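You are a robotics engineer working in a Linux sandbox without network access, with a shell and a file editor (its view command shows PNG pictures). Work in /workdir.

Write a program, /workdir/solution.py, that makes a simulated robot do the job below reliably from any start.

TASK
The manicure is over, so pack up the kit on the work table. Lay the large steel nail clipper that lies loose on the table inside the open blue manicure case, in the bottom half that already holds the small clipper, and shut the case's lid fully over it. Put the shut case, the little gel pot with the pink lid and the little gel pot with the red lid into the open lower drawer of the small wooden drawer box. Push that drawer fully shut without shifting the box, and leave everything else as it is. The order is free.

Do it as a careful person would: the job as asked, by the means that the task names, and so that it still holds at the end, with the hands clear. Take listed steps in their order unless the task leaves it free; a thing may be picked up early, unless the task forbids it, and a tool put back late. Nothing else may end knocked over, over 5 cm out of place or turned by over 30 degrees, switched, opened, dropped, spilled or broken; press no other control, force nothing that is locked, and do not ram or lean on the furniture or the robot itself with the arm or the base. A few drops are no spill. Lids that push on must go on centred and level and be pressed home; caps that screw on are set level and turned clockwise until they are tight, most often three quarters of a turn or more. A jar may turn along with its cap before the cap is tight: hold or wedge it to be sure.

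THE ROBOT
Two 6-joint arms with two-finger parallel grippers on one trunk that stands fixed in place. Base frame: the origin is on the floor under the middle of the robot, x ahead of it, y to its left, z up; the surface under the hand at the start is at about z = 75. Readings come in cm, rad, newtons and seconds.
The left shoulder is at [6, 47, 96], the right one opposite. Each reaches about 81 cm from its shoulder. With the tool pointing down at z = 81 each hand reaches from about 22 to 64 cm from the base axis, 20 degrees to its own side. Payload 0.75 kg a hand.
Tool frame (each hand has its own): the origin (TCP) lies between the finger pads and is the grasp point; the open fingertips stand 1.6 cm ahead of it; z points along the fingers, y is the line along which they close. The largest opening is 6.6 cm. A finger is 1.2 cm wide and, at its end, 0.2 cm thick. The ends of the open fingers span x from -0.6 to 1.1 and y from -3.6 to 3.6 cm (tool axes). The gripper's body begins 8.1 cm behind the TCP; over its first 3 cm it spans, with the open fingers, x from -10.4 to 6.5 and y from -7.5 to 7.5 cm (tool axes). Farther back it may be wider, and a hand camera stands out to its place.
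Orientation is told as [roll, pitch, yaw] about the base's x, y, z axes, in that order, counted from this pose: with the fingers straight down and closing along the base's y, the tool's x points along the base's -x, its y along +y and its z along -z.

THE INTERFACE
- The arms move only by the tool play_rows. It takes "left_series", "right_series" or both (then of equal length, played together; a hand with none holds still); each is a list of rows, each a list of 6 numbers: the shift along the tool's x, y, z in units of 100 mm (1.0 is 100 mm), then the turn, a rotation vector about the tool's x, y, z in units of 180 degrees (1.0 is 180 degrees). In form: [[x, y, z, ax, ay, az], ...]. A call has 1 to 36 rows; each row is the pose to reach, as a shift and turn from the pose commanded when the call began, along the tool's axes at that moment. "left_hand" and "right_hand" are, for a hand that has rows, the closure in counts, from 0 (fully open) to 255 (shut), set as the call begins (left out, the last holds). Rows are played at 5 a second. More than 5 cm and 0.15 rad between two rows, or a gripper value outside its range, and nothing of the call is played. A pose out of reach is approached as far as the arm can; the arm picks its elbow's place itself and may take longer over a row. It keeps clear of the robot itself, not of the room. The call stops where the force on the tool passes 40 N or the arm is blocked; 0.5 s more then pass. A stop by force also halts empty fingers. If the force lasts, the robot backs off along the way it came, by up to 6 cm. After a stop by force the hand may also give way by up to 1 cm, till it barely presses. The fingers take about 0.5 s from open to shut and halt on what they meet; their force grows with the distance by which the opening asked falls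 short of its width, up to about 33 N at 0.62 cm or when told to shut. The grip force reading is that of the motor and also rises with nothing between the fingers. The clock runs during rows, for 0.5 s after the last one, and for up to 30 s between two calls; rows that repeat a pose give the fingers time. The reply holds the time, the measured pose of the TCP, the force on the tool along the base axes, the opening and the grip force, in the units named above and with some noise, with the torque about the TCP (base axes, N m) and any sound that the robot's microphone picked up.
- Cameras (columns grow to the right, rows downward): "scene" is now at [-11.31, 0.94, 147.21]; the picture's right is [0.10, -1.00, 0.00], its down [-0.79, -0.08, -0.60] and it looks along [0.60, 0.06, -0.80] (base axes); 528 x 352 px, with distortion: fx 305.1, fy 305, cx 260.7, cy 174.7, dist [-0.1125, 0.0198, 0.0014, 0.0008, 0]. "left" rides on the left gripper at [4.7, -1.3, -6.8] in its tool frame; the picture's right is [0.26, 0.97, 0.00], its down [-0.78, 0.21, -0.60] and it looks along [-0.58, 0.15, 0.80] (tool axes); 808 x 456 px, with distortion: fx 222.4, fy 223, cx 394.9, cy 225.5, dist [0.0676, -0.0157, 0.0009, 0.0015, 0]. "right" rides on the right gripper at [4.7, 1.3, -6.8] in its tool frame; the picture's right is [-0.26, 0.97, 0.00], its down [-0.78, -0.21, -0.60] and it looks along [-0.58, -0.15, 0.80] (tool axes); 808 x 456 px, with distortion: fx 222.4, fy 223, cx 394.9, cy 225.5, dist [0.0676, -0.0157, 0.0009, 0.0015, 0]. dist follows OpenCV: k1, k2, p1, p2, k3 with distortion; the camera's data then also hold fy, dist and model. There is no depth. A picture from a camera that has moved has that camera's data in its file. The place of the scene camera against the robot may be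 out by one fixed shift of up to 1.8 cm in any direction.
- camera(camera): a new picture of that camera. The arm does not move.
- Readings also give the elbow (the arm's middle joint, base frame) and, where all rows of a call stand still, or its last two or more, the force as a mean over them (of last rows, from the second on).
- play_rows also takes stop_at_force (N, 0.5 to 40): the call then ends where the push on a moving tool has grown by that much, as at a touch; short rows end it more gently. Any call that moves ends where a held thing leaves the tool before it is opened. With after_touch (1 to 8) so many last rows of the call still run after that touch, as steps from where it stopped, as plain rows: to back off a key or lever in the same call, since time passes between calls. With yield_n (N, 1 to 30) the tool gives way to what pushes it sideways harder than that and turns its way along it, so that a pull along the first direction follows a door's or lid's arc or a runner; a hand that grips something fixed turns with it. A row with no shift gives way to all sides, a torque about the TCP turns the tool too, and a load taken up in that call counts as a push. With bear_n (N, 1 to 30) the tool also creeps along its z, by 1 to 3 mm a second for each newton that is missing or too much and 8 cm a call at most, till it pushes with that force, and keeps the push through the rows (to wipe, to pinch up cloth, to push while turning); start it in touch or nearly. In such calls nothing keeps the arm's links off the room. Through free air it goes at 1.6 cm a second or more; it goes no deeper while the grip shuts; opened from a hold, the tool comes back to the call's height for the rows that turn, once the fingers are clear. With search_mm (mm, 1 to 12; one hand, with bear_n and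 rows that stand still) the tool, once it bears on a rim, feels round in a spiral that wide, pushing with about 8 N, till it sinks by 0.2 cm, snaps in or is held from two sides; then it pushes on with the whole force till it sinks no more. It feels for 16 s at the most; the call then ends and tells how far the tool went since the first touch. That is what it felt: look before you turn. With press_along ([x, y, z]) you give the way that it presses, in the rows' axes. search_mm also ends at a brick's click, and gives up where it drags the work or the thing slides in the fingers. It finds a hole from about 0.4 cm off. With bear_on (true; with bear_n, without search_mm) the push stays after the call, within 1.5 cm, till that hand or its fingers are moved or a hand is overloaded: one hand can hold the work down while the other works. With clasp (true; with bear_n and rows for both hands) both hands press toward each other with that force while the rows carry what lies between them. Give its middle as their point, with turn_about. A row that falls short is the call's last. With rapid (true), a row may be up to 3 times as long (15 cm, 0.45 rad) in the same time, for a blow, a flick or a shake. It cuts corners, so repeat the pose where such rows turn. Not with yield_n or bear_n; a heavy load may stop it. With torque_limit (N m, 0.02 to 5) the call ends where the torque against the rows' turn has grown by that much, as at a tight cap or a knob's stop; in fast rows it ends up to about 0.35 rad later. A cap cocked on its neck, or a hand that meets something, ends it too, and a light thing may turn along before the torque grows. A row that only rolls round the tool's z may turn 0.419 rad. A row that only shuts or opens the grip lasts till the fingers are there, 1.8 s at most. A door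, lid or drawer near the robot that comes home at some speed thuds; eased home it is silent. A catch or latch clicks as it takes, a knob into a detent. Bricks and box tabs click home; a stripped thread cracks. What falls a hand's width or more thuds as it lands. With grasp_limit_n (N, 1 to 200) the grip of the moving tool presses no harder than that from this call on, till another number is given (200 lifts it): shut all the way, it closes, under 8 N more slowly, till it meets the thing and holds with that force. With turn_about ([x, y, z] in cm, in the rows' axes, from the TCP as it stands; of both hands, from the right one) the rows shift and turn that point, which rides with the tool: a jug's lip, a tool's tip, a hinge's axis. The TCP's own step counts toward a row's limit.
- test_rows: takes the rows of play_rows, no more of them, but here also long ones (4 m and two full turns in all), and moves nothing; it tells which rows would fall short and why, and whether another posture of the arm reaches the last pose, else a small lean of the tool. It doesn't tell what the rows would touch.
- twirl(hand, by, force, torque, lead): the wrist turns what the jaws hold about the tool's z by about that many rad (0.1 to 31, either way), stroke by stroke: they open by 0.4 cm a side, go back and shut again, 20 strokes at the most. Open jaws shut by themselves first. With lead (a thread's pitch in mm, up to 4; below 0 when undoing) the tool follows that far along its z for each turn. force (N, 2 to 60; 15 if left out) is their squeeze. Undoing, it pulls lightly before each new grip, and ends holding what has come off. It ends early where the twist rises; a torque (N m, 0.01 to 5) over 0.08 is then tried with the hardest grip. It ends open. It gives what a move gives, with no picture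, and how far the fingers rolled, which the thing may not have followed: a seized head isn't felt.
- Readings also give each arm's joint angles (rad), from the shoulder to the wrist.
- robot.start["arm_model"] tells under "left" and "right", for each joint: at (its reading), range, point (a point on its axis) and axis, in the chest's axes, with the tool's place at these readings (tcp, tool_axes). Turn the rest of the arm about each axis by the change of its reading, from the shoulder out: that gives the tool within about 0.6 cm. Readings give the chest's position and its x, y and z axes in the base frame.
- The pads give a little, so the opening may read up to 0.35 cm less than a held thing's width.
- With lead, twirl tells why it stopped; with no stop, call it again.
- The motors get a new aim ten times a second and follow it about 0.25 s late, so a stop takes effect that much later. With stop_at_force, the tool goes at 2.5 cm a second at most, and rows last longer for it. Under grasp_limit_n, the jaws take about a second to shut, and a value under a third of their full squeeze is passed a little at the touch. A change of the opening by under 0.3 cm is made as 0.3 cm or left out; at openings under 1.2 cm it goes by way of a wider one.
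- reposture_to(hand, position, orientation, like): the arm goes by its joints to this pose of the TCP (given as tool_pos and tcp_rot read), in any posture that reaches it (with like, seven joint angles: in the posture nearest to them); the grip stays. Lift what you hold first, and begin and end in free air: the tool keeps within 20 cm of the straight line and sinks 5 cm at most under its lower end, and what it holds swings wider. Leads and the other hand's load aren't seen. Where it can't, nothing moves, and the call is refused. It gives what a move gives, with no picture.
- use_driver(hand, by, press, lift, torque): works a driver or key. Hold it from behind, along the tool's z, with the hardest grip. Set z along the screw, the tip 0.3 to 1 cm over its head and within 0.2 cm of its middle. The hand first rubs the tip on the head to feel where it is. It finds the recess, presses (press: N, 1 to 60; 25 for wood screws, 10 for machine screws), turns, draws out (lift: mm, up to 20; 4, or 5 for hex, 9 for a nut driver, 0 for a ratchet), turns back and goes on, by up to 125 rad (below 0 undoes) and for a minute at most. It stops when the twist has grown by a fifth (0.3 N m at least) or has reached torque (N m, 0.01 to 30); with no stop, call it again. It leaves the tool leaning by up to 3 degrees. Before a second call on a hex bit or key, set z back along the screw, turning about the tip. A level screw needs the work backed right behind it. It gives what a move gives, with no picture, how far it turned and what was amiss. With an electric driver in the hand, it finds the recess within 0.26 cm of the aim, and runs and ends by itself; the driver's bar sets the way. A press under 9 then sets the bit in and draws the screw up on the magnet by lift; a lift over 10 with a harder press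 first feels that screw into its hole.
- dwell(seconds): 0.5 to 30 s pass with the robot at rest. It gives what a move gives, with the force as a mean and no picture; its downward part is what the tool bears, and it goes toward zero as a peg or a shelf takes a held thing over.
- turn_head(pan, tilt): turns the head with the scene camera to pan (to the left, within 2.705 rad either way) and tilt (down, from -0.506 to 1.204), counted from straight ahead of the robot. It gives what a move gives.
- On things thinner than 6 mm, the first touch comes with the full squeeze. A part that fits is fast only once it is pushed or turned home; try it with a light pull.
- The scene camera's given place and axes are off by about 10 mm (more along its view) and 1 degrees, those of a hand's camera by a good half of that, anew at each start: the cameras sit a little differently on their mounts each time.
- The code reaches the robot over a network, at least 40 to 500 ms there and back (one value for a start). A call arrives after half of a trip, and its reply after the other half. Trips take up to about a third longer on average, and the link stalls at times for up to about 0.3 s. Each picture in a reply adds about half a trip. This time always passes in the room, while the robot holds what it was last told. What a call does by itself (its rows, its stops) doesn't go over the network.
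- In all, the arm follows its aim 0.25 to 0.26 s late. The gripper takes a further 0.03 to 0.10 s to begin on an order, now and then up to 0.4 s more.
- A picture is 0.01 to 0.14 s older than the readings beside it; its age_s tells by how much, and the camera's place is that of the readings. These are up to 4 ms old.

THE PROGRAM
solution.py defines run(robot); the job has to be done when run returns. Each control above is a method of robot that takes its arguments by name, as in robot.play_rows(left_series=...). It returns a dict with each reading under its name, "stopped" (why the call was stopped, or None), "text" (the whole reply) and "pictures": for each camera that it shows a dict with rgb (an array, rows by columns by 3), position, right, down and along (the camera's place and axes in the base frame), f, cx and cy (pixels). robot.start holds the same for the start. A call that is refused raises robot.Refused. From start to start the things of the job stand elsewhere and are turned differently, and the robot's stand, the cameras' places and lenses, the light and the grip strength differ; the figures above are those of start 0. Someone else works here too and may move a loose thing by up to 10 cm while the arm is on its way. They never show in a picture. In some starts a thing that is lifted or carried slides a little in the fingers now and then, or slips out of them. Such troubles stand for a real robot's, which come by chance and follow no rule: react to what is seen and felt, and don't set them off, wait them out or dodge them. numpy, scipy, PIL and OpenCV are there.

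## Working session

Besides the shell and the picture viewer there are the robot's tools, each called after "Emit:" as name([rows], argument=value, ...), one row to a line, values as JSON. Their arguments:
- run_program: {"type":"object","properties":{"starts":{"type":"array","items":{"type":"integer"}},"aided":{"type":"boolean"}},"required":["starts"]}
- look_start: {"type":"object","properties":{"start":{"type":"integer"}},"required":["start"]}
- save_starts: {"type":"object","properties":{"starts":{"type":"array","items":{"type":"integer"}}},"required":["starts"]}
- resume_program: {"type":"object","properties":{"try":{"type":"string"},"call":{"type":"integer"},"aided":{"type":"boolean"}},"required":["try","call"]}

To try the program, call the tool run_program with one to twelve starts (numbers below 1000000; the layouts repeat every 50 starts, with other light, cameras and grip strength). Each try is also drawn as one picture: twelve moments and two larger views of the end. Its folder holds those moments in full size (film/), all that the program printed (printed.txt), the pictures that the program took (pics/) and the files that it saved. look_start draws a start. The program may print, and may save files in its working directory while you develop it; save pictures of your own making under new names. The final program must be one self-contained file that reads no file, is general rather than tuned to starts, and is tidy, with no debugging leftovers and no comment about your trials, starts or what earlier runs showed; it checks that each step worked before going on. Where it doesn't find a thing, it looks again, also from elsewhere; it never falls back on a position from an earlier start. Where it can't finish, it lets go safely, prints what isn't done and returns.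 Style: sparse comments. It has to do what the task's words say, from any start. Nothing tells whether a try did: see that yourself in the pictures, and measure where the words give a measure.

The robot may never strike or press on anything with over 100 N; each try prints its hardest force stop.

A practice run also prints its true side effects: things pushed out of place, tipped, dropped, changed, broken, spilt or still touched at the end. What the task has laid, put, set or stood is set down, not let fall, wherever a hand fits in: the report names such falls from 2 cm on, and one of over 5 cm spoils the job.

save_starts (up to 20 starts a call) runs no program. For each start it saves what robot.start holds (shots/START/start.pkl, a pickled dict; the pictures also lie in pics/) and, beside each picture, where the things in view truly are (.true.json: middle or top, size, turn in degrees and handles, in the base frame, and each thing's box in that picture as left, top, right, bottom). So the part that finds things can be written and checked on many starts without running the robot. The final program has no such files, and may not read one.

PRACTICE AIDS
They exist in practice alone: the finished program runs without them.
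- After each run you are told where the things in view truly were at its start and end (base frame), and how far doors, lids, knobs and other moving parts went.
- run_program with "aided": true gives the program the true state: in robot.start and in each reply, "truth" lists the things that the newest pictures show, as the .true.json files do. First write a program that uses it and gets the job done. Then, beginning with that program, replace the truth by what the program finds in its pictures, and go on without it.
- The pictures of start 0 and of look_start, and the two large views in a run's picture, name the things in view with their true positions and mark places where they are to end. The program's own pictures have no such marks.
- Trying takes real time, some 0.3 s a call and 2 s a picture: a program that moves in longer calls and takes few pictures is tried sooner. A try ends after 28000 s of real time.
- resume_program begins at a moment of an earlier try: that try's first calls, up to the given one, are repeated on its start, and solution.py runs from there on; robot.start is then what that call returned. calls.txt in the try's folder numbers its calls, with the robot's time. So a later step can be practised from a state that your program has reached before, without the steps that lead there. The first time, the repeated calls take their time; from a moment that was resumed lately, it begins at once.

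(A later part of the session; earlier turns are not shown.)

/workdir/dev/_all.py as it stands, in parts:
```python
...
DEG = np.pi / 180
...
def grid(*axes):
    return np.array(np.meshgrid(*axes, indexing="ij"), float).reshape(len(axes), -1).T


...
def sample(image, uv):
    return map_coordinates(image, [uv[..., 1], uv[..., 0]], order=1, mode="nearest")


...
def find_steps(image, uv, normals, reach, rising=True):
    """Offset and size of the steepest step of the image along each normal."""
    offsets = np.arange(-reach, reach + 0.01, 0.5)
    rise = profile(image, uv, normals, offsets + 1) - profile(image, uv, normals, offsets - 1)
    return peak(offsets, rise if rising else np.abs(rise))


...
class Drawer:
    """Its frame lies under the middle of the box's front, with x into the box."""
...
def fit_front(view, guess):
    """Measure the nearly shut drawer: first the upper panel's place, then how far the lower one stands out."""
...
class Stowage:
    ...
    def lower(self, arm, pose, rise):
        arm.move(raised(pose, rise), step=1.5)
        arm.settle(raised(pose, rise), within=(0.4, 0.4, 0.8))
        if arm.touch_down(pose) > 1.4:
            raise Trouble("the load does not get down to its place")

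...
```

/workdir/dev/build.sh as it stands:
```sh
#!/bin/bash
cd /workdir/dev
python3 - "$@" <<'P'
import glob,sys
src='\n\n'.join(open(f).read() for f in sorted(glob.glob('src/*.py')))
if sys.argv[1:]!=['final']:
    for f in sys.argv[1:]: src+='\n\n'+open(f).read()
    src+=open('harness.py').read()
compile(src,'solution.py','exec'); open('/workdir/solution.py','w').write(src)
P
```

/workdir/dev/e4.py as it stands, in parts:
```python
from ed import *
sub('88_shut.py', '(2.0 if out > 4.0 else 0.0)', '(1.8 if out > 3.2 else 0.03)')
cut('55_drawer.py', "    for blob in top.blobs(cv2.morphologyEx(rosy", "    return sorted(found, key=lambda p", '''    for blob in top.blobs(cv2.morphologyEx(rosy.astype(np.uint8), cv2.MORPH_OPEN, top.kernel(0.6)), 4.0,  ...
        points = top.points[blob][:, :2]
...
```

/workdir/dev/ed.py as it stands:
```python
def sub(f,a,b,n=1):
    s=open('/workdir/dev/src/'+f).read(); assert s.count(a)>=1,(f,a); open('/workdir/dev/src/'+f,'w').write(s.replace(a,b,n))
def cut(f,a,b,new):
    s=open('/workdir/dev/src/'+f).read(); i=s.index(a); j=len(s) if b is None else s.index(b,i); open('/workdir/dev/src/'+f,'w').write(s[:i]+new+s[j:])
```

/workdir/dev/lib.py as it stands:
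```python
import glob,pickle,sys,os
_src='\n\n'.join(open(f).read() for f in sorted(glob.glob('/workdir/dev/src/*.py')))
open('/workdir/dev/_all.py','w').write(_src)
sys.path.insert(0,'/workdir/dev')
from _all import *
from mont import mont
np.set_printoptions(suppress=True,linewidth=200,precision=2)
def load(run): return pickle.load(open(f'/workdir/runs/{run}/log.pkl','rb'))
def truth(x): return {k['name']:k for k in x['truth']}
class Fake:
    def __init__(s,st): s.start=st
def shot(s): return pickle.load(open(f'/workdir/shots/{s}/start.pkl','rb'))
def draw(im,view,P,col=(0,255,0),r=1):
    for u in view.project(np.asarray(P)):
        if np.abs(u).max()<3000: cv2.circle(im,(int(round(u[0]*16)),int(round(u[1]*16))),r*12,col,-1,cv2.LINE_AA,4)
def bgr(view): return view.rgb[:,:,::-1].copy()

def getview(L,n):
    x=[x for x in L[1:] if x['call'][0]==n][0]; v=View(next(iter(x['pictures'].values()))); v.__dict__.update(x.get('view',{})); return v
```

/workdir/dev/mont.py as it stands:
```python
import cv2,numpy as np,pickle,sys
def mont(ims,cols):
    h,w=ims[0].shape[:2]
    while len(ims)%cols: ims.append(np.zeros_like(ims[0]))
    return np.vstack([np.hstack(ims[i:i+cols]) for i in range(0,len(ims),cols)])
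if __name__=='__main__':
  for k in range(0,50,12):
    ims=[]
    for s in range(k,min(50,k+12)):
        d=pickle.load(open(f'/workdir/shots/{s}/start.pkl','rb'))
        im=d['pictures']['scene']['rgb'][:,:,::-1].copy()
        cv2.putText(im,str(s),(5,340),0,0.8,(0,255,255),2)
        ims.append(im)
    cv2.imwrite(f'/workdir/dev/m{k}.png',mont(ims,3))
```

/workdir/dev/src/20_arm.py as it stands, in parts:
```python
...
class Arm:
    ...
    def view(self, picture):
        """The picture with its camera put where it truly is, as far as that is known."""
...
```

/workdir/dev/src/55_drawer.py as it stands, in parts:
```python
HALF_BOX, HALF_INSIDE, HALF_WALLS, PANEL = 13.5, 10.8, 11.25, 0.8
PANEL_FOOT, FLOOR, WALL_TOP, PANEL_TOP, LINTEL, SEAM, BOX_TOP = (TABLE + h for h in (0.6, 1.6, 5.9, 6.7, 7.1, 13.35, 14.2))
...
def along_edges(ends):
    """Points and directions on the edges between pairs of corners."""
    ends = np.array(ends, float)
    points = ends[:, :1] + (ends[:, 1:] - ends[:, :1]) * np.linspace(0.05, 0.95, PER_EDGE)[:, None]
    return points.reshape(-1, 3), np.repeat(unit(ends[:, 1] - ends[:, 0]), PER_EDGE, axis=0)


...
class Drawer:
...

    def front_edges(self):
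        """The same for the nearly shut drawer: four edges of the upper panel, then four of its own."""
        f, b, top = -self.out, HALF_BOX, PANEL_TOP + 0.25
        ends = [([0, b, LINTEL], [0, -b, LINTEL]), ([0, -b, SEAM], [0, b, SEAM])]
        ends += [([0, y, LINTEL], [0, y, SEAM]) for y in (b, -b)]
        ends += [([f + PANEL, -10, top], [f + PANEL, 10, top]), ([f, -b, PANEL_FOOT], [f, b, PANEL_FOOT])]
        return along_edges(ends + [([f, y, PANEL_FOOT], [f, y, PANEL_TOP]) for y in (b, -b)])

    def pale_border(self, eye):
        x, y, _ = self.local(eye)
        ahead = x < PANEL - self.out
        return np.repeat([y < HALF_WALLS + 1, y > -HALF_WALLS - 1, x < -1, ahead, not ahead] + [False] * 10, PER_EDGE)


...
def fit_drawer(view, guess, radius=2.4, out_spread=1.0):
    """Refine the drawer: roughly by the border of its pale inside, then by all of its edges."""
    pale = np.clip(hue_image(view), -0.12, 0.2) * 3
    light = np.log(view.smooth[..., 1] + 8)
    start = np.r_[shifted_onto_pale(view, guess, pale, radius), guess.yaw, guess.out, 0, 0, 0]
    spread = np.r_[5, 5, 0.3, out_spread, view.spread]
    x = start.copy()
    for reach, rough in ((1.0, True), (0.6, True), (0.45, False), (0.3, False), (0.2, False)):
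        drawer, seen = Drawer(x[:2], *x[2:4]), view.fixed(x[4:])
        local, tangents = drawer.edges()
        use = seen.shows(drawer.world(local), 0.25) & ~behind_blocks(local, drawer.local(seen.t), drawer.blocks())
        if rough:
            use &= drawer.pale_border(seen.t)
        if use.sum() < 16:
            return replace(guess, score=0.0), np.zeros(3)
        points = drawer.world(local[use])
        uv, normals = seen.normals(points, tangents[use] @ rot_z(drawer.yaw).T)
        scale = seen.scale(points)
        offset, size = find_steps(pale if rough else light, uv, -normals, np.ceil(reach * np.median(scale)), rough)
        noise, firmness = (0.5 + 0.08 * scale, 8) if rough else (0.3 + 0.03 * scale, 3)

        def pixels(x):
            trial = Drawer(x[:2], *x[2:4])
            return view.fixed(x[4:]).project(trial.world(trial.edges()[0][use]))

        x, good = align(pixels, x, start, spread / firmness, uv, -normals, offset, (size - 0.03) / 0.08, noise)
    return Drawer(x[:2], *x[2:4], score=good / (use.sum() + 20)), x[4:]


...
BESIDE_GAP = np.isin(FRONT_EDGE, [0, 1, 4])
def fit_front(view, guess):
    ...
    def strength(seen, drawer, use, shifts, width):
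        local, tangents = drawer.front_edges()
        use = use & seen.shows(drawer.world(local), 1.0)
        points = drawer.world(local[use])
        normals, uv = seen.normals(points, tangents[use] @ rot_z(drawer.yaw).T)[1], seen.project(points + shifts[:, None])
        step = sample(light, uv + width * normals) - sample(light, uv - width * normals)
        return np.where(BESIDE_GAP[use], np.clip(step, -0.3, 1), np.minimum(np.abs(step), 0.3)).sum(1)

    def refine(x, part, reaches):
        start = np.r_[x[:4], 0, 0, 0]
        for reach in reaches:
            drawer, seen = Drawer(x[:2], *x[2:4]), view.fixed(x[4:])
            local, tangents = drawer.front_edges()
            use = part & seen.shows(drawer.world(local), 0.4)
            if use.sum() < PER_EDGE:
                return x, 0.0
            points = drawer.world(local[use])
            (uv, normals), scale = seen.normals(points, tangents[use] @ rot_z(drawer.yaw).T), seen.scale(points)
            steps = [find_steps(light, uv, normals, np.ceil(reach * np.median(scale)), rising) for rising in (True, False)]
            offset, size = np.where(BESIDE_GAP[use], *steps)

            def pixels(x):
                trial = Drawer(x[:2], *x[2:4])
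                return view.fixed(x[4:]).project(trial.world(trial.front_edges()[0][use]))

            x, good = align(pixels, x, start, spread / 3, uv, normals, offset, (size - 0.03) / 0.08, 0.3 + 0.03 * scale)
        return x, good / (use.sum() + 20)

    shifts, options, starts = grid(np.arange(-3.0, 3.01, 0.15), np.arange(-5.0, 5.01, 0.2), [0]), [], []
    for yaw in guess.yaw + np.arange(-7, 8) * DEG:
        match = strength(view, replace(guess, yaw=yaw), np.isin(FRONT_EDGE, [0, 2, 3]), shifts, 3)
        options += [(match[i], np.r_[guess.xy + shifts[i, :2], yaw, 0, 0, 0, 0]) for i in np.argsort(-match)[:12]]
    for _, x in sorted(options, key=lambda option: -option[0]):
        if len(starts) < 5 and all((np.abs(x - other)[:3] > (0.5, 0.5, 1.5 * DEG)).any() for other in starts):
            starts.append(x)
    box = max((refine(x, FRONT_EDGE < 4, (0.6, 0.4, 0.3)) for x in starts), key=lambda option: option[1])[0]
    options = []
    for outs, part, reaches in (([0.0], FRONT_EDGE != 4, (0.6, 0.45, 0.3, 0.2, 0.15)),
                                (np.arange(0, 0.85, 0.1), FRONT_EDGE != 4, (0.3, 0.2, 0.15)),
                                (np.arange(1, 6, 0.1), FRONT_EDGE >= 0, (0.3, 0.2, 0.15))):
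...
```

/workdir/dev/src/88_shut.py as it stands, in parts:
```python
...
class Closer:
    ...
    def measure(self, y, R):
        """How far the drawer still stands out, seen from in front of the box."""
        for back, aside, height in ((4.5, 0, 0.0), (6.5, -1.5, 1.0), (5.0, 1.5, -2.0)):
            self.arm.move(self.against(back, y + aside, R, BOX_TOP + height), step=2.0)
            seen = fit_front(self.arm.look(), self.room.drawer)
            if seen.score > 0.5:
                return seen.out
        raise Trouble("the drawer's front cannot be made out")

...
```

```bash
cd /workdir/dev && sed -n '/^149 /,$p' /workdir/runs/019_start8/out.txt | grep -v "  T " | cut -c1-130 | head -60; cat t24.py
```

```text
149 play l 5 284.9 [48.63, 19.94, 94.12] [ -2   0 177] F [ 0  0 -6] op 6.6
150 camera left
  = fit_drawer (Drawer([57.43 19.97] yaw -2.0 out 14.68 s 0.68), [-0.   0.   0.1])
  = fit_shut_case (Case([49.97 16.08] yaw -0.7 lid 0 fl 76.6 s 0.90), [ 0.01 -0.   -0.32])
  = count_pots L[-2.4  -0.89  0.36] 2
151 play l 36 293.5 [40.29, 20.83, 86.78] [  3 -33 -24] F [ 4 -1  5] op 0.0
152 play l 8 295.9 [38.98, 20.58, 85.4] [  3 -38  -3] F [ 3 -2  6] op 0.0
153 play l 7 298.2 [38.94, 20.83, 80.43] [  4 -38  -4] F [-2 -1  6] op 0.0
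154 play l 21 303.2 [52.81, 19.91, 80.08] [  3 -37  -4] F [-17  11   5] op 0.0
155 play l 1 304.2 [53.13, 19.9, 80.06] [  3 -37  -4] F [-17  11   5] op 0.0
156 play l 1 305.3 [53.37, 19.87, 80.12] [  3 -37  -4] F [-17  11   3] op 0.0
157 play l 1 306.4 [53.61, 19.94, 80.09] [  3 -37  -4] F [-17  10   4] op 0.0
158 play l 1 307.4 [53.65, 19.93, 80.1] [  3 -37  -4] F [-17   9   4] op 0.0
  = push 2.80
159 play l 5 309.2 [51.75, 20.22, 80.53] [  3 -37  -4] F [ 13 -12  -9] op 0.0
160 play l 7 311.4 [51.95, 20.25, 90.31] [  3 -37  -4] F [ -2   3 -10] op 0.0
161 camera left
  = fit_front Drawer([56.8  16.29] yaw -2.3 out 2.07 s 0.41)
162 play l 4 313.8 [49.88, 18.81, 91.5] [  3 -37  -4] F [ 14 -12  -4] op 0.0
163 camera left
  = fit_front Drawer([58.37 23.13] yaw -7.0 out 2.25 s 0.43)
164 play l 5 316.4 [51.58, 21.49, 88.59] [  3 -38  -4] F [ 4 -5  6] op 0.0
165 camera left
  = fit_front Drawer([54.42 14.78] yaw -9.6 out 0.97 s 0.17)
>> let_go .
166 play l 3 318.5 [50.82, 20.1, 85.37] [  3 -37  -4] F [ 3 -2  6] op 0.0
167 play l 7 320.7 [50.79, 20.26, 80.55] [  3 -37  -4] F [ 1 -3  5] op 0.0
168 play l 4 322.4 [53.2, 20.2, 80.49] [  3 -37  -4] F [-13  10   4] op 0.0
169 play l 1 323.4 [53.49, 20.25, 80.45] [  3 -37  -4] F [-14  10   5] op 0.0
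170 play l 1 324.4 [53.61, 20.25, 80.46] [  3 -37  -4] F [-14  11   4] op 0.0
171 play l 1 325.5 [53.63, 20.25, 80.38] [  3 -37  -4] F [-14  11   5] op 0.0
  = push 2.83
172 play l 5 327.3 [51.66, 20.13, 80.35] [  3 -37  -4] F [ 13 -10  -8] op 0.0
173 play l 8 329.7 [51.89, 20.33, 90.35] [  3 -37  -4] F [ -2   2 -10] op 0.0
174 camera left
  = fit_front Drawer([56.88 20.38] yaw -3.1 out 2.06 s 0.60)
175 play l 11 333.8 [51.59, 20.3, 80.33] [  3 -37  -4] F [ 1 -1  5] op 0.0
176 play l 8 336.2 [54.94, 19.68, 80.34] [  3 -37  -4] F [-19  10   4] op 0.0
177 play l 1 337.2 [55.17, 19.66, 80.36] [  3 -37  -4] F [-20  11   4] op 0.0
178 play l 1 338.3 [55.47, 19.66, 80.3] [  3 -37  -4] F [-19  10   4] op 0.0
179 play l 1 339.3 [55.58, 19.63, 80.32] [  3 -37  -4] F [-20  12   5] op 0.0
180 play l 1 340.3 [55.59, 19.63, 80.3] [  3 -37  -4] F [-19  10   5] op 0.0
181 play l 1 341.3 [55.61, 19.62, 80.21] [  3 -37  -4] F [-17   9   5] op 0.0
  = push 0.83
182 play l 5 343.2 [53.67, 20.13, 80.18] [  3 -37  -4] F [ 15 -11  -8] op 0.0
183 play l 8 345.6 [52.01, 20.23, 90.25] [  4 -37  -4] F [-2  3 -9] op 0.0
184 camera left
  = fit_front Drawer([56.67 19.78] yaw -2.2 out 0.02 s 0.63)
>> let_go .
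185 play l 13 349.7 [28.6, 38.08, 98.9] [ 2 -1  0] F [12 -6  2] op 6.6
from lib import *
import _all
run=sys.argv[1]; L=load(run); d=Drawer(np.array([float(a) for a in sys.argv[3].split(',')[:2]]),float(sys.argv[3].split(',')[2])*DEG); ims=[]
A=_all.align; last=[]
def spy(pixels,x,start,spread,uv,normals,offset,weight,noise):
    r=A(pixels,x,start,spread,uv,normals,offset,weight,noise); last.append((pixels(r[0]),uv+offset[:,None]*normals,r[0],np.clip(weight,0,1),r[1]/(len(uv)+20))); return r
_all.align=spy
for n in map(int,sys.argv[2].split(',')):
    v=getview(L,n); v.smooth=cv2.GaussianBlur(v.rgb.astype(np.float32),(0,0),.7); last.clear(); f=fit_front(v,d); print(n,f); print([(round(l[2][3],2),round(l[4],2)) for l in last])
    k=[l for l in last if abs(l[2][3]-f.out)<1e-9][-1]
    im=np.clip(cv2.resize(bgr(v),None,fx=1.5,fy=1.5)*1.4,0,255).astype(np.uint8)
    for u in k[0]: cv2.circle(im,tuple((u*1.5).round().astype(int)),1,(0,255,0),-1)
    for u,w in zip(k[1],k[3]): cv2.circle(im,tuple((u*1.5).round().astype(int)),1,(255,128,0) if w>.5 else (0,0,255),-1)
    ims.append(im[:420,150:1050])
cv2.imwrite('a.png',mont(ims,2))
```

```bash
cd /workdir/dev && python3 t24.py 019_start8 161,163,165,184 57.43,19.97,-2 | cut -c1-420
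```

```text
161 Drawer(xy=array([56.59, 16.39]), yaw=np.float64(-0.03294468609803897), out=np.float64(2.0425020909094207), score=np.float64(0.4119648738783233))
[(np.float64(0.0), np.float64(0.28)), (np.float64(0.0), np.float64(0.31)), (np.float64(-0.0), np.float64(0.3)), (np.float64(0.0), np.float64(0.18)), (np.float64(-0.0), np.float64(0.26)), (np.float64(0.0), np.float64(0.3)), (np.float64(0.0), np.float64(0.23)), (np.float64(-0.0), np.float64(0.28)), (np.float64(0.0), np.float64(0.28)), (np.float64(0.0), np.float64(0.34)), (np.float64(-0.0), np.float64(0.33)), (np.float6
163 Drawer(xy=array([58.08, 22.01]), yaw=np.float64(-0.07850248465949713), out=np.float64(2.1626352620993), score=np.float64(0.5263326482952766))
[(np.float64(-0.0), np.float64(0.12)), (np.float64(0.0), np.float64(0.16)), (np.float64(0.0), np.float64(0.18)), (np.float64(-0.0), np.float64(0.1)), (np.float64(-0.0), np.float64(0.12)), (np.float64(0.0), np.float64(0.12)), (np.float64(-0.0), np.float64(0.15)), (np.float64(0.0), np.float64(0.17)), (np.float64(-0.0), np.float64(0.17)), (np.float64(-0.0), np.float64(0.1)), (np.float64(-0.0), np.float64(0.07)), (np.flo
165 Drawer(xy=array([54.31, 15.76]), yaw=np.float64(-0.06763271026178735), out=np.float64(0.03873416559537298), score=np.float64(0.23631849640705546))
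[(np.float64(-0.0), np.float64(0.16)), (np.float64(0.0), np.float64(0.11)), (np.float64(-0.0), np.float64(0.13)), (np.float64(-0.0), np.float64(0.09)), (np.float64(0.0), np.float64(0.09)), (np.float64(-0.0), np.float64(0.11)), (np.float64(-0.0), np.float64(0.11)), (np.float64(0.0), np.float64(0.13)), (np.float64(0.0), np.float64(0.13)), (np.float64(-0.0), np.float64(0.11)), (np.float64(0.22), np.float64(0.14)), (np.f
184 Drawer(xy=array([56.67, 19.78]), yaw=np.float64(-0.03800765304743236), out=np.float64(0.016718502564719347), score=np.float64(0.6314160116426237))
[(np.float64(-0.0), np.float64(0.36)), (np.float64(0.0), np.float64(0.51)), (np.float64(-0.0), np.float64(0.66)), (np.float64(0.0), np.float64(0.19)), (np.float64(-0.0), np.float64(0.44)), (np.float64(0.0), np.float64(0.44)), (np.float64(0.0), np.float64(0.31)), (np.float64(-0.0), np.float64(0.29)), (np.float64(-0.0), np.float64(0.28)), (np.float64(0.0), np.float64(0.26)), (np.float64(0.0), np.float64(0.26)), (np.flo
```

View /workdir/dev/a.png

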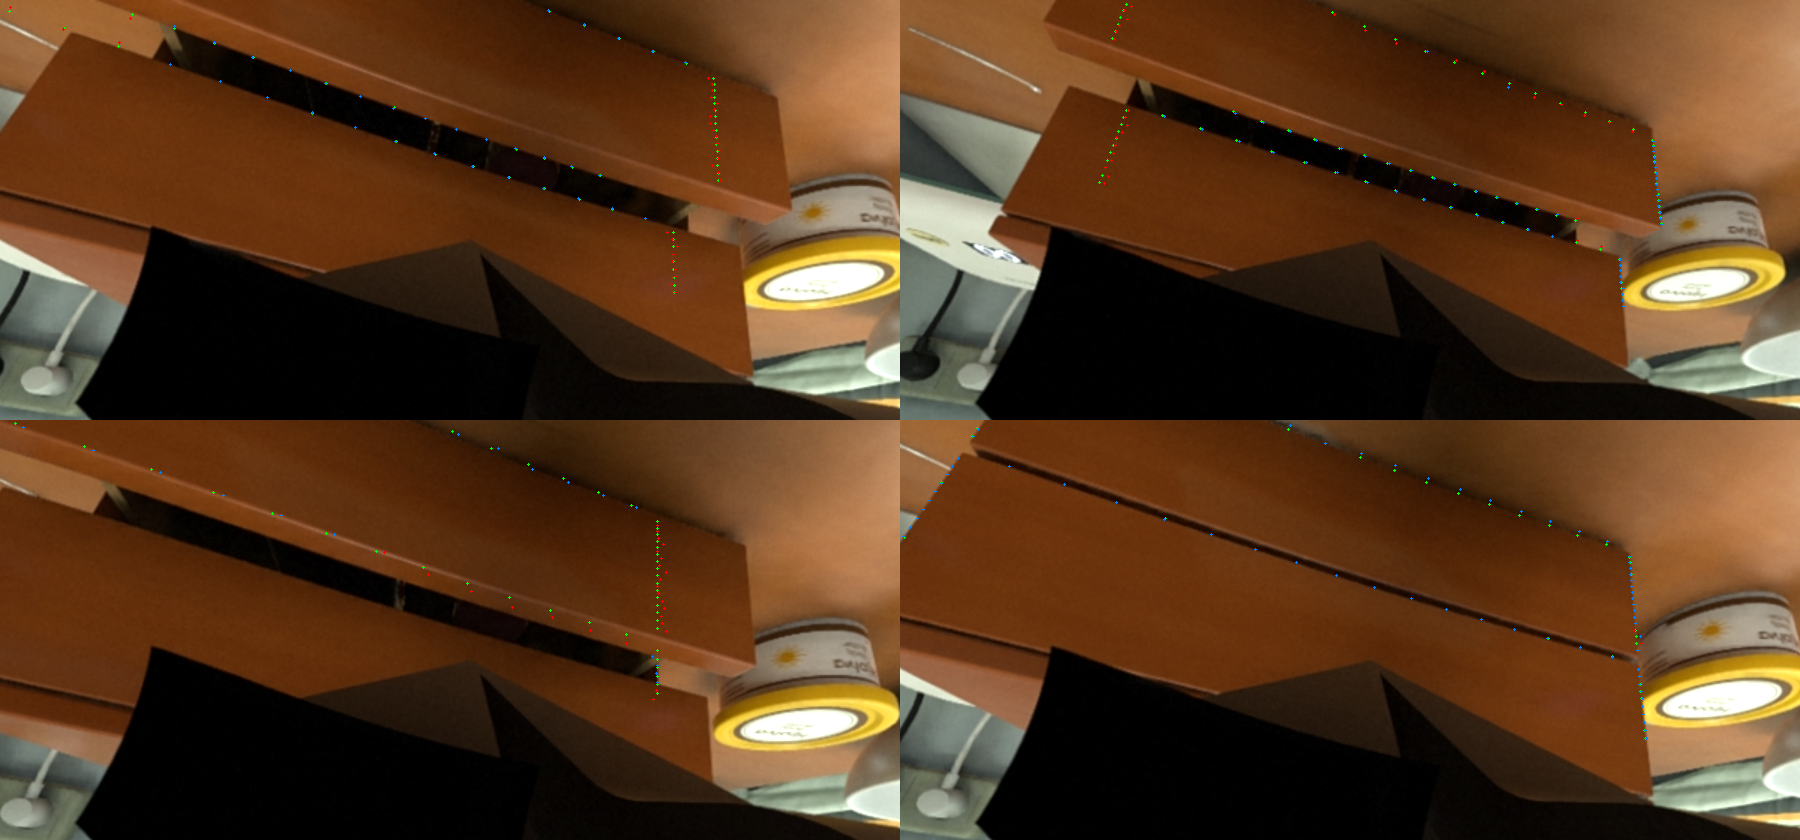

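```bash
cd /workdir/dev && cat > mkfront.py <<'E'
from lib import *
import re
D=[]
for d in sorted(glob.glob('/workdir/runs/01[3-9]*')+glob.glob('/workdir/runs/0[2-9]*')):
    run=d.split('/')[-1]
    try: T=open(d+'/out.txt').read()
    except FileNotFoundError: continue
    ms=list(re.finditer(r'(\d+) camera left\n(?:      T.*\n)*  = fit_front',T))
    if not ms: continue
    L=load(run)
    g=[m for m in re.finditer(r'fit_drawer \(Drawer\(\[ *(\S+) +(\S+) *\] yaw (\S+) out (\S+) s (\S+)\)',T[:ms[0].start()]) if float(m.group(5))>=.45][-1]
    S={}
    for x in L:
        if 'truth' in x: S.update(truth(x))
        if 'call' in x and x['call'][0] in [int(m.group(1)) for m in ms] and 'drawer box lower drawer' in S:
            v=getview(L,x['call'][0]); v.smooth=None
            D.append((run,x['call'][0],v,Drawer(np.array([float(g.group(1)),float(g.group(2))]),float(g.group(3))*DEG),S['drawer box lower drawer']['now']))
pickle.dump(D,open('front.pkl','wb')); print(len(D))
E
python3 mkfront.py; cat > t33.py <<'E'
from lib import *
import time
from multiprocessing import Pool
D=pickle.load(open('front.pkl','rb'))
def one(i):
    run,n,v,g,out=D[i]; v.smooth=cv2.GaussianBlur(v.rgb.astype(np.float32),(0,0),.7); t=time.time(); f=fit_front(v,g)
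    return run,n,out,f.out,f.score,f.xy-g.xy,(f.yaw-g.yaw)/DEG,time.time()-t
R=Pool(2).map(one,range(len(D)))
for r in R:
    if r[4]<.62 or abs(r[3]-r[2])>(.06 if r[2]<1 else .2): print(r[0],r[1],'true %.2f est %.2f s %.2f'%r[2:5],r[5],'%.1f'%r[6])
print(len(R),'mean score',np.mean([r[4] for r in R]),'time',np.mean([r[7] for r in R]),'dy',np.percentile([abs(r[5][1]) for r in R if r[4]>.62],[50,90,100]),'dx',np.percentile([abs(r[5][0]) for r in R if r[4]>.62],[50,90,100]))
E
python3 t33.py
```

```text
118
014_start3 157 true 2.57 est 2.52 s 0.48 [-0.96  1.68] -0.4
014_start3 171 true 0.00 est 0.01 s 0.47 [-1.08 -0.34] 1.0
015_start31 174 true 0.75 est 0.79 s 0.60 [0.05 2.41] 3.5
015_start31 185 true 0.75 est 0.80 s 0.60 [0.2  2.21] 3.7
015_start31 251 true 0.75 est 0.80 s 0.58 [0.07 2.38] 3.7
015_start31 264 true 0.75 est 0.77 s 0.60 [0.08 2.42] 3.3
015_start31 305 true 0.75 est 0.81 s 0.61 [0.16 2.24] 3.9
015_start31 332 true 0.75 est 0.77 s 0.60 [0.11 2.39] 3.5
015_start31 345 true 0.75 est 0.80 s 0.61 [0.09 2.33] 3.5
017_start39 217 true 2.38 est 2.38 s 0.49 [-0.81  1.13] -0.0
018_start39 158 true 2.38 est 2.38 s 0.38 [-0.93  3.39] 0.4
018_start8 296 true 1.91 est 1.96 s 0.60 [-0.71  0.03] -0.7
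019_start8 161 true 1.97 est 2.04 s 0.41 [-0.84 -3.58] 0.1
019_start8 163 true 1.97 est 2.16 s 0.53 [0.65 2.04] -2.5
019_start8 165 true 1.97 est 0.04 s 0.24 [-3.12 -4.21] -1.9
019_start8 174 true 1.97 est -0.01 s 0.28 [ 0.18 -2.77] 4.8
118 mean score 0.6934238828360693 time 0.3668521117355864 dy [0.58 1.88 1.94] dx [0.45 0.73 0.92]
```

```bash
cd /workdir/dev && cat > e1.py <<'E'
from ed import *
sub('55_drawer.py','''    shifts, options, starts = grid(np.arange(-3.0, 3.01, 0.15), np.arange(-5.0, 5.01, 0.2), [0]), [], []
''','''    shifts, options, starts = grid(np.arange(-3.0, 3.01, 0.15), np.arange(-4.0, 4.01, 0.2), np.arange(-1.2, 1.21, 0.4)), [], []
''')
sub('55_drawer.py','''np.r_[guess.xy + shifts[i, :2], yaw, 0, 0, 0, 0]) for i in np.argsort(-match)[:12]]''','''np.r_[guess.xy + shifts[i, :2], yaw, 0, 0, 0, -shifts[i, 2]]) for i in np.argsort(-match)[:12]]''')
E
cp src/55_drawer.py /tmp/55.bak; python3 e1.py; python3 t33.py
```

```text
017_start39 219 true 2.38 est 2.37 s 0.57 [-0.93  0.21] -0.3
018_start8 296 true 1.91 est 1.97 s 0.60 [-0.7   0.04] -0.7
019_start8 161 true 1.97 est 2.11 s 0.42 [-0.16  1.53] -0.2
019_start8 163 true 1.97 est 1.99 s 0.59 [-1.02 -0.29] -1.0
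019_start8 165 true 1.97 est 4.39 s 0.37 [-3.23 -4.84] 0.1
019_start8 174 true 1.97 est 2.08 s 0.58 [-0.3   0.92] -1.8
019_start8 184 true 0.00 est 0.32 s 0.63 [-0.64 -0.27] -0.4
118 mean score 0.7131946526052468 time 0.9534023252584166 dy [0.67 1.88 1.94] dx [0.45 0.75 0.92]
```

```bash
cd /workdir/dev && sed -i 's/print(n,f); print(\[(round(l\[2\]\[3\],2),round(l\[4\],2)) for l in last\])/print(n,f.out,f.score); [print("   ",l[2]*[1,1,57.3,1,57.3,57.3,1],round(l[4],2)) for l in [last[i] for i in (2,5,8,11,14,-7,-4,-1)]]/' t24.py && python3 t24.py 019_start8 161,184 57.43,19.97,-2 | cut -c1-420; python3 - <<'E'
import sys; sys.path.insert(0,'/workdir/dev')
from lib import *
L=load('019_start8'); v=getview(L,184); im=np.clip(bgr(v)[0:200,350:650]*1.5,0,255).astype(np.uint8); a=cv2.imread('/workdir/dev/a.png')
b=cv2.resize(im,None,fx=4,fy=4,interpolation=cv2.INTER_CUBIC)[:560]; c=np.zeros((560,a.shape[1],3),np.uint8); c[:,:b.shape[1]]=b
cv2.imwrite('/workdir/dev/a.png',np.vstack([a,c]))
E
```

```text
161 2.1095162660818882 0.42335099101066587
    [58.4  24.3  -9.65 -0.    1.21 -1.09  0.19] 0.2
    [58.53 24.21 -8.86 -0.    2.42 -2.04  0.42] 0.23
    [57.15 23.06 -3.09  0.    0.43 -0.48  0.09] 0.25
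    [58.14 23.18 -7.25 -0.    1.37 -1.42  0.31] 0.22
    [57.74 23.45 -4.9   0.    2.17 -1.3   0.36] 0.27
    [57.9  22.8  -3.79 -0.12  1.04 -2.19  0.36] 0.27
    [57.66 23.1  -4.6  -0.06  1.86 -1.54  0.26] 0.25
    [57.27 21.5  -2.22  2.11 -0.35 -1.18  0.12] 0.42
184 0.32207889603083806 0.6336588174447246
    [56.99 19.38 -2.14  0.   -0.41 -0.12  0.13] 0.51
    [56.91 19.51 -2.27 -0.   -0.26  0.02  0.09] 0.52
    [57.11 20.62 -3.06 -0.    0.47 -0.46  0.12] 0.43
    [57.02 18.6  -2.81  0.    0.23 -0.67  0.09] 0.3
    [57.17 21.84 -3.13 -0.    0.54 -0.43  0.13] 0.31
    [56.67 19.78 -2.17  0.02 -0.3  -0.04 -0.17] 0.63
    [56.79 19.7  -2.43  0.32 -0.1   0.13 -0.01] 0.63
    [56.67 20.17 -3.68  0.94  1.29  1.37  0.15] 0.52
```

View /workdir/dev/a.png

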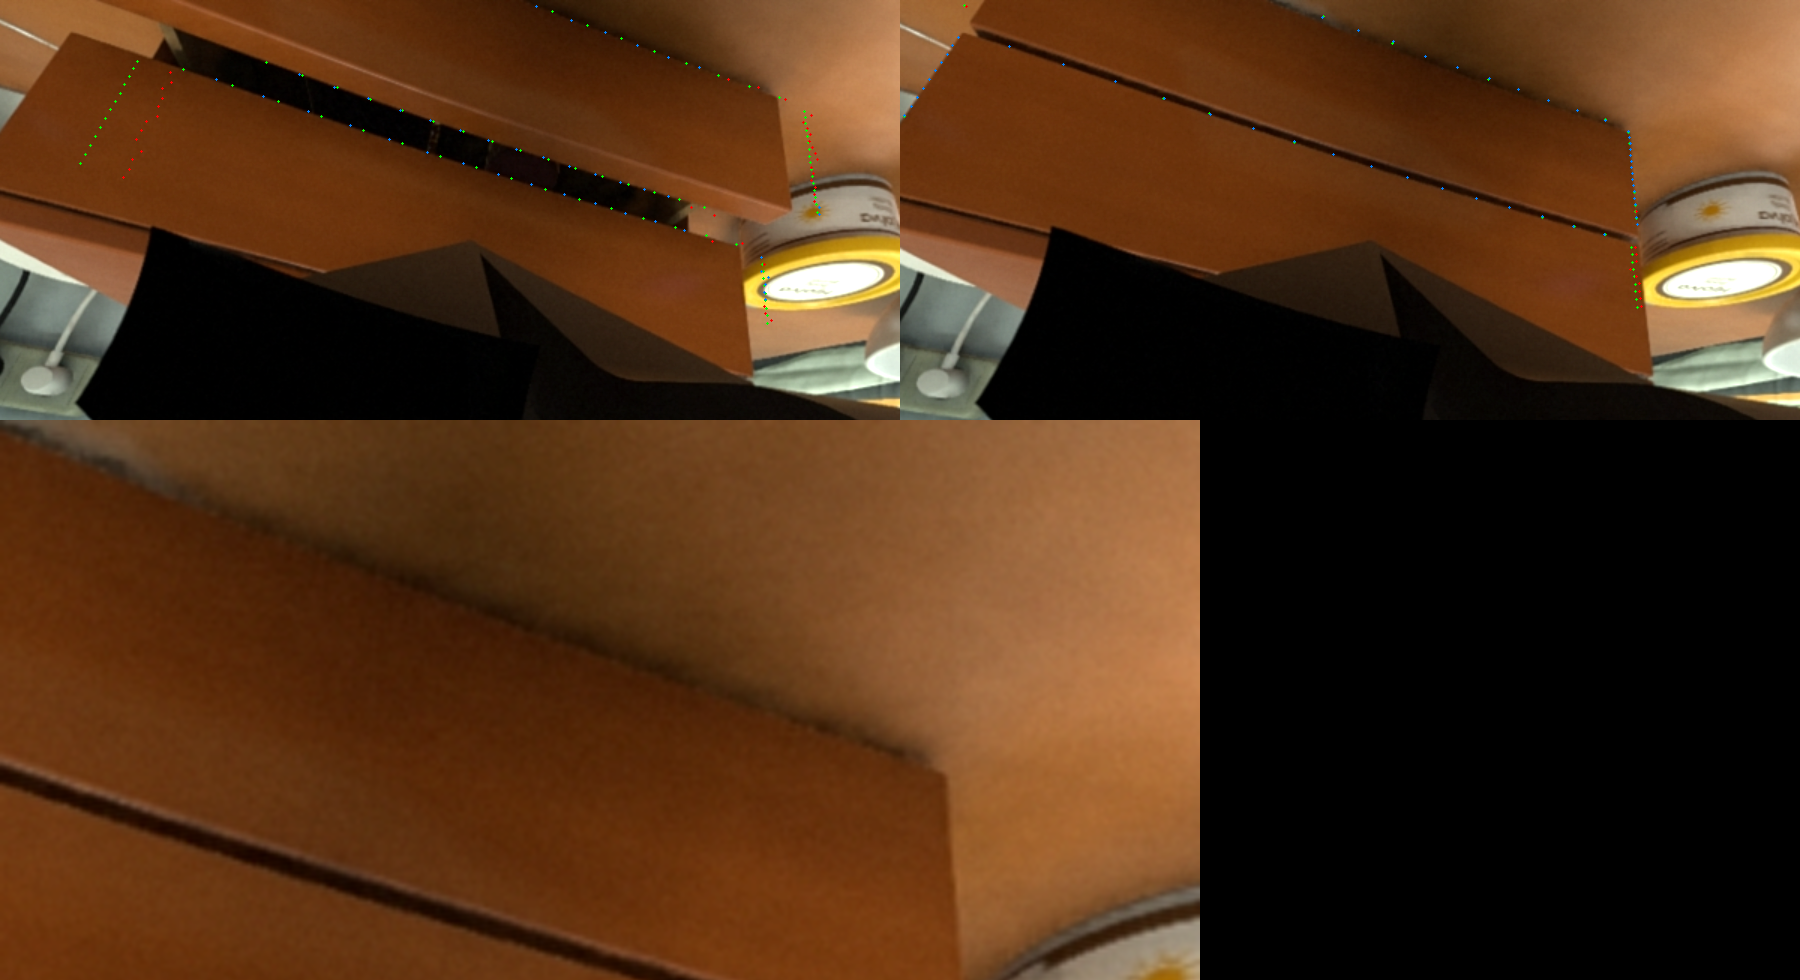

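```bash
cd /workdir/dev && cat > e1.py <<'E'
from ed import *
cut('55_drawer.py','    def front_edges(','    def pale_border(','''    def front_edges(self):
        """The same round the fronts of the nearly shut drawers: four edges of the upper one, then four of the lower."""
        f, b, top = -self.out, HALF_BOX, PANEL_TOP + 0.25
        return along_edges([([0, 11, LINTEL], [0, -11, LINTEL]), ([0, -b, SEAM], [0, b, SEAM]),
                            ([0, b, SEAM], [0, b, LINTEL]), ([0, -b, LINTEL], [0, -b, SEAM]),
                            ([f + PANEL, -10, top], [f + PANEL, 10, top]), ([f, b, PANEL_FOOT], [f, -b, PANEL_FOOT]),
                            ([f, b, PANEL_TOP], [f, b, PANEL_FOOT]), ([f, -b, PANEL_FOOT], [f, -b, PANEL_TOP])])

''')
sub('55_drawer.py','''    light = np.log(view.smooth[..., 1] + 8)
    spread = np.array([5, 5, 0.3, 1, 0.05, 0.05, 0.5])
''','''    light = np.log(view.smooth[..., 1] + 8)
    images = light, np.log(view.smooth[..., 0] + 8) - light
    spread = np.array([5, 5, 0.3, 1, 0.05, 0.05, 0.5])
''')
sub('55_drawer.py','''        step = sample(light, uv + width * normals) - sample(light, uv - width * normals)
        return np.where(BESIDE_GAP[use], np.clip(step, -0.3, 1), np.minimum(np.abs(step), 0.3)).sum(1)
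''','''        bright, red = (sample(image, uv + width * normals) - sample(image, uv - width * normals) for image in images)
        return np.where(BESIDE_GAP[use], np.clip(bright, -0.3, 0.7), np.clip(red, -0.25, 0.25)).sum(1)
''')
sub('55_drawer.py','''            steps = [find_steps(light, uv, normals, np.ceil(reach * np.median(scale)), rising) for rising in (True, False)]''',
'''            steps = [find_steps(image, uv, normals, np.ceil(reach * np.median(scale))) for image in images]''')
E
python3 e1.py; python3 t33.py
```

```text
015_start31 170 true 0.75 est 0.81 s 0.81 [0.64 1.68] 3.3
015_start31 172 true 0.75 est 0.81 s 0.82 [0.64 1.8 ] 2.9
015_start31 174 true 0.75 est 0.81 s 0.78 [0.74 1.75] 3.7
015_start31 181 true 0.75 est 0.81 s 0.80 [0.65 1.7 ] 3.4
015_start31 183 true 0.75 est 0.82 s 0.81 [0.66 1.84] 3.1
015_start31 185 true 0.75 est 0.81 s 0.79 [0.75 1.78] 3.6
015_start31 195 true 0.75 est 0.83 s 0.80 [0.62 1.81] 3.0
015_start31 208 true 0.75 est 0.83 s 0.81 [0.66 1.8 ] 3.2
015_start31 219 true 0.75 est 0.82 s 0.79 [0.69 1.69] 3.4
015_start31 221 true 0.75 est 0.83 s 0.80 [0.63 1.76] 3.2
015_start31 235 true 0.75 est 0.81 s 0.80 [0.69 1.82] 3.3
015_start31 247 true 0.75 est 0.82 s 0.81 [0.65 1.62] 3.6
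015_start31 249 true 0.75 est 0.82 s 0.81 [0.65 1.8 ] 3.2
015_start31 260 true 0.75 est 0.81 s 0.80 [0.66 1.66] 3.4
015_start31 262 true 0.75 est 0.83 s 0.81 [0.65 1.81] 3.1
015_start31 274 true 0.75 est 0.81 s 0.81 [0.66 1.65] 3.5
015_start31 276 true 0.75 est 0.83 s 0.80 [0.65 1.81] 3.1
015_start31 290 true 0.75 est 0.83 s 0.81 [0.65 1.74] 3.4
015_start31 303 true 0.75 est 0.82 s 0.81 [0.65 1.74] 3.2
015_start31 316 true 0.75 est 0.81 s 0.81 [0.66 1.61] 3.5
015_start31 318 true 0.75 est 0.81 s 0.83 [0.62 1.85] 3.0
015_start31 328 true 0.75 est 0.81 s 0.82 [0.66 1.64] 3.5
015_start31 343 true 0.75 est 0.83 s 0.80 [0.66 1.8 ] 3.2
019_start8 165 true 1.97 est 4.43 s 0.38 [-3.23 -4.68] -0.4
118 mean score 0.7788471323472814 time 1.1394982863280734 dy [0.61 1.8  1.86] dx [0.45 0.75 0.92]
```

```bash
cd /workdir/dev && cat >> t33.py <<'E'
print(np.sort([r[3]-r[2] for r in R if r[2]<.5])); print(np.sort([r[4] for r in R])[:12])
E
python3 t33.py | tail -4; cat > e1.py <<'E'
from ed import *
sub('88_shut.py','(5.0, 1.5, -2.0)','(6.0, 1.5, 0.0)')
sub('88_shut.py','seen.score > 0.5','seen.score > 0.55')
E
python3 e1.py; ./build.sh
```

```text
118 mean score 0.7788471323472814 time 1.1961121074223922 dy [0.61 1.8  1.86] dx [0.45 0.75 0.92]
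[-0.04 -0.04 -0.03 -0.02 -0.    0.    0.    0.    0.    0.    0.    0.    0.    0.    0.01  0.01  0.01  0.01  0.01  0.01  0.01  0.01  0.01  0.01  0.01  0.01  0.02  0.02  0.02  0.02  0.02  0.02  0.03
  0.03  0.03  0.03]
[0.38 0.71 0.71 0.72 0.73 0.73 0.74 0.74 0.74 0.74 0.74 0.75]
```

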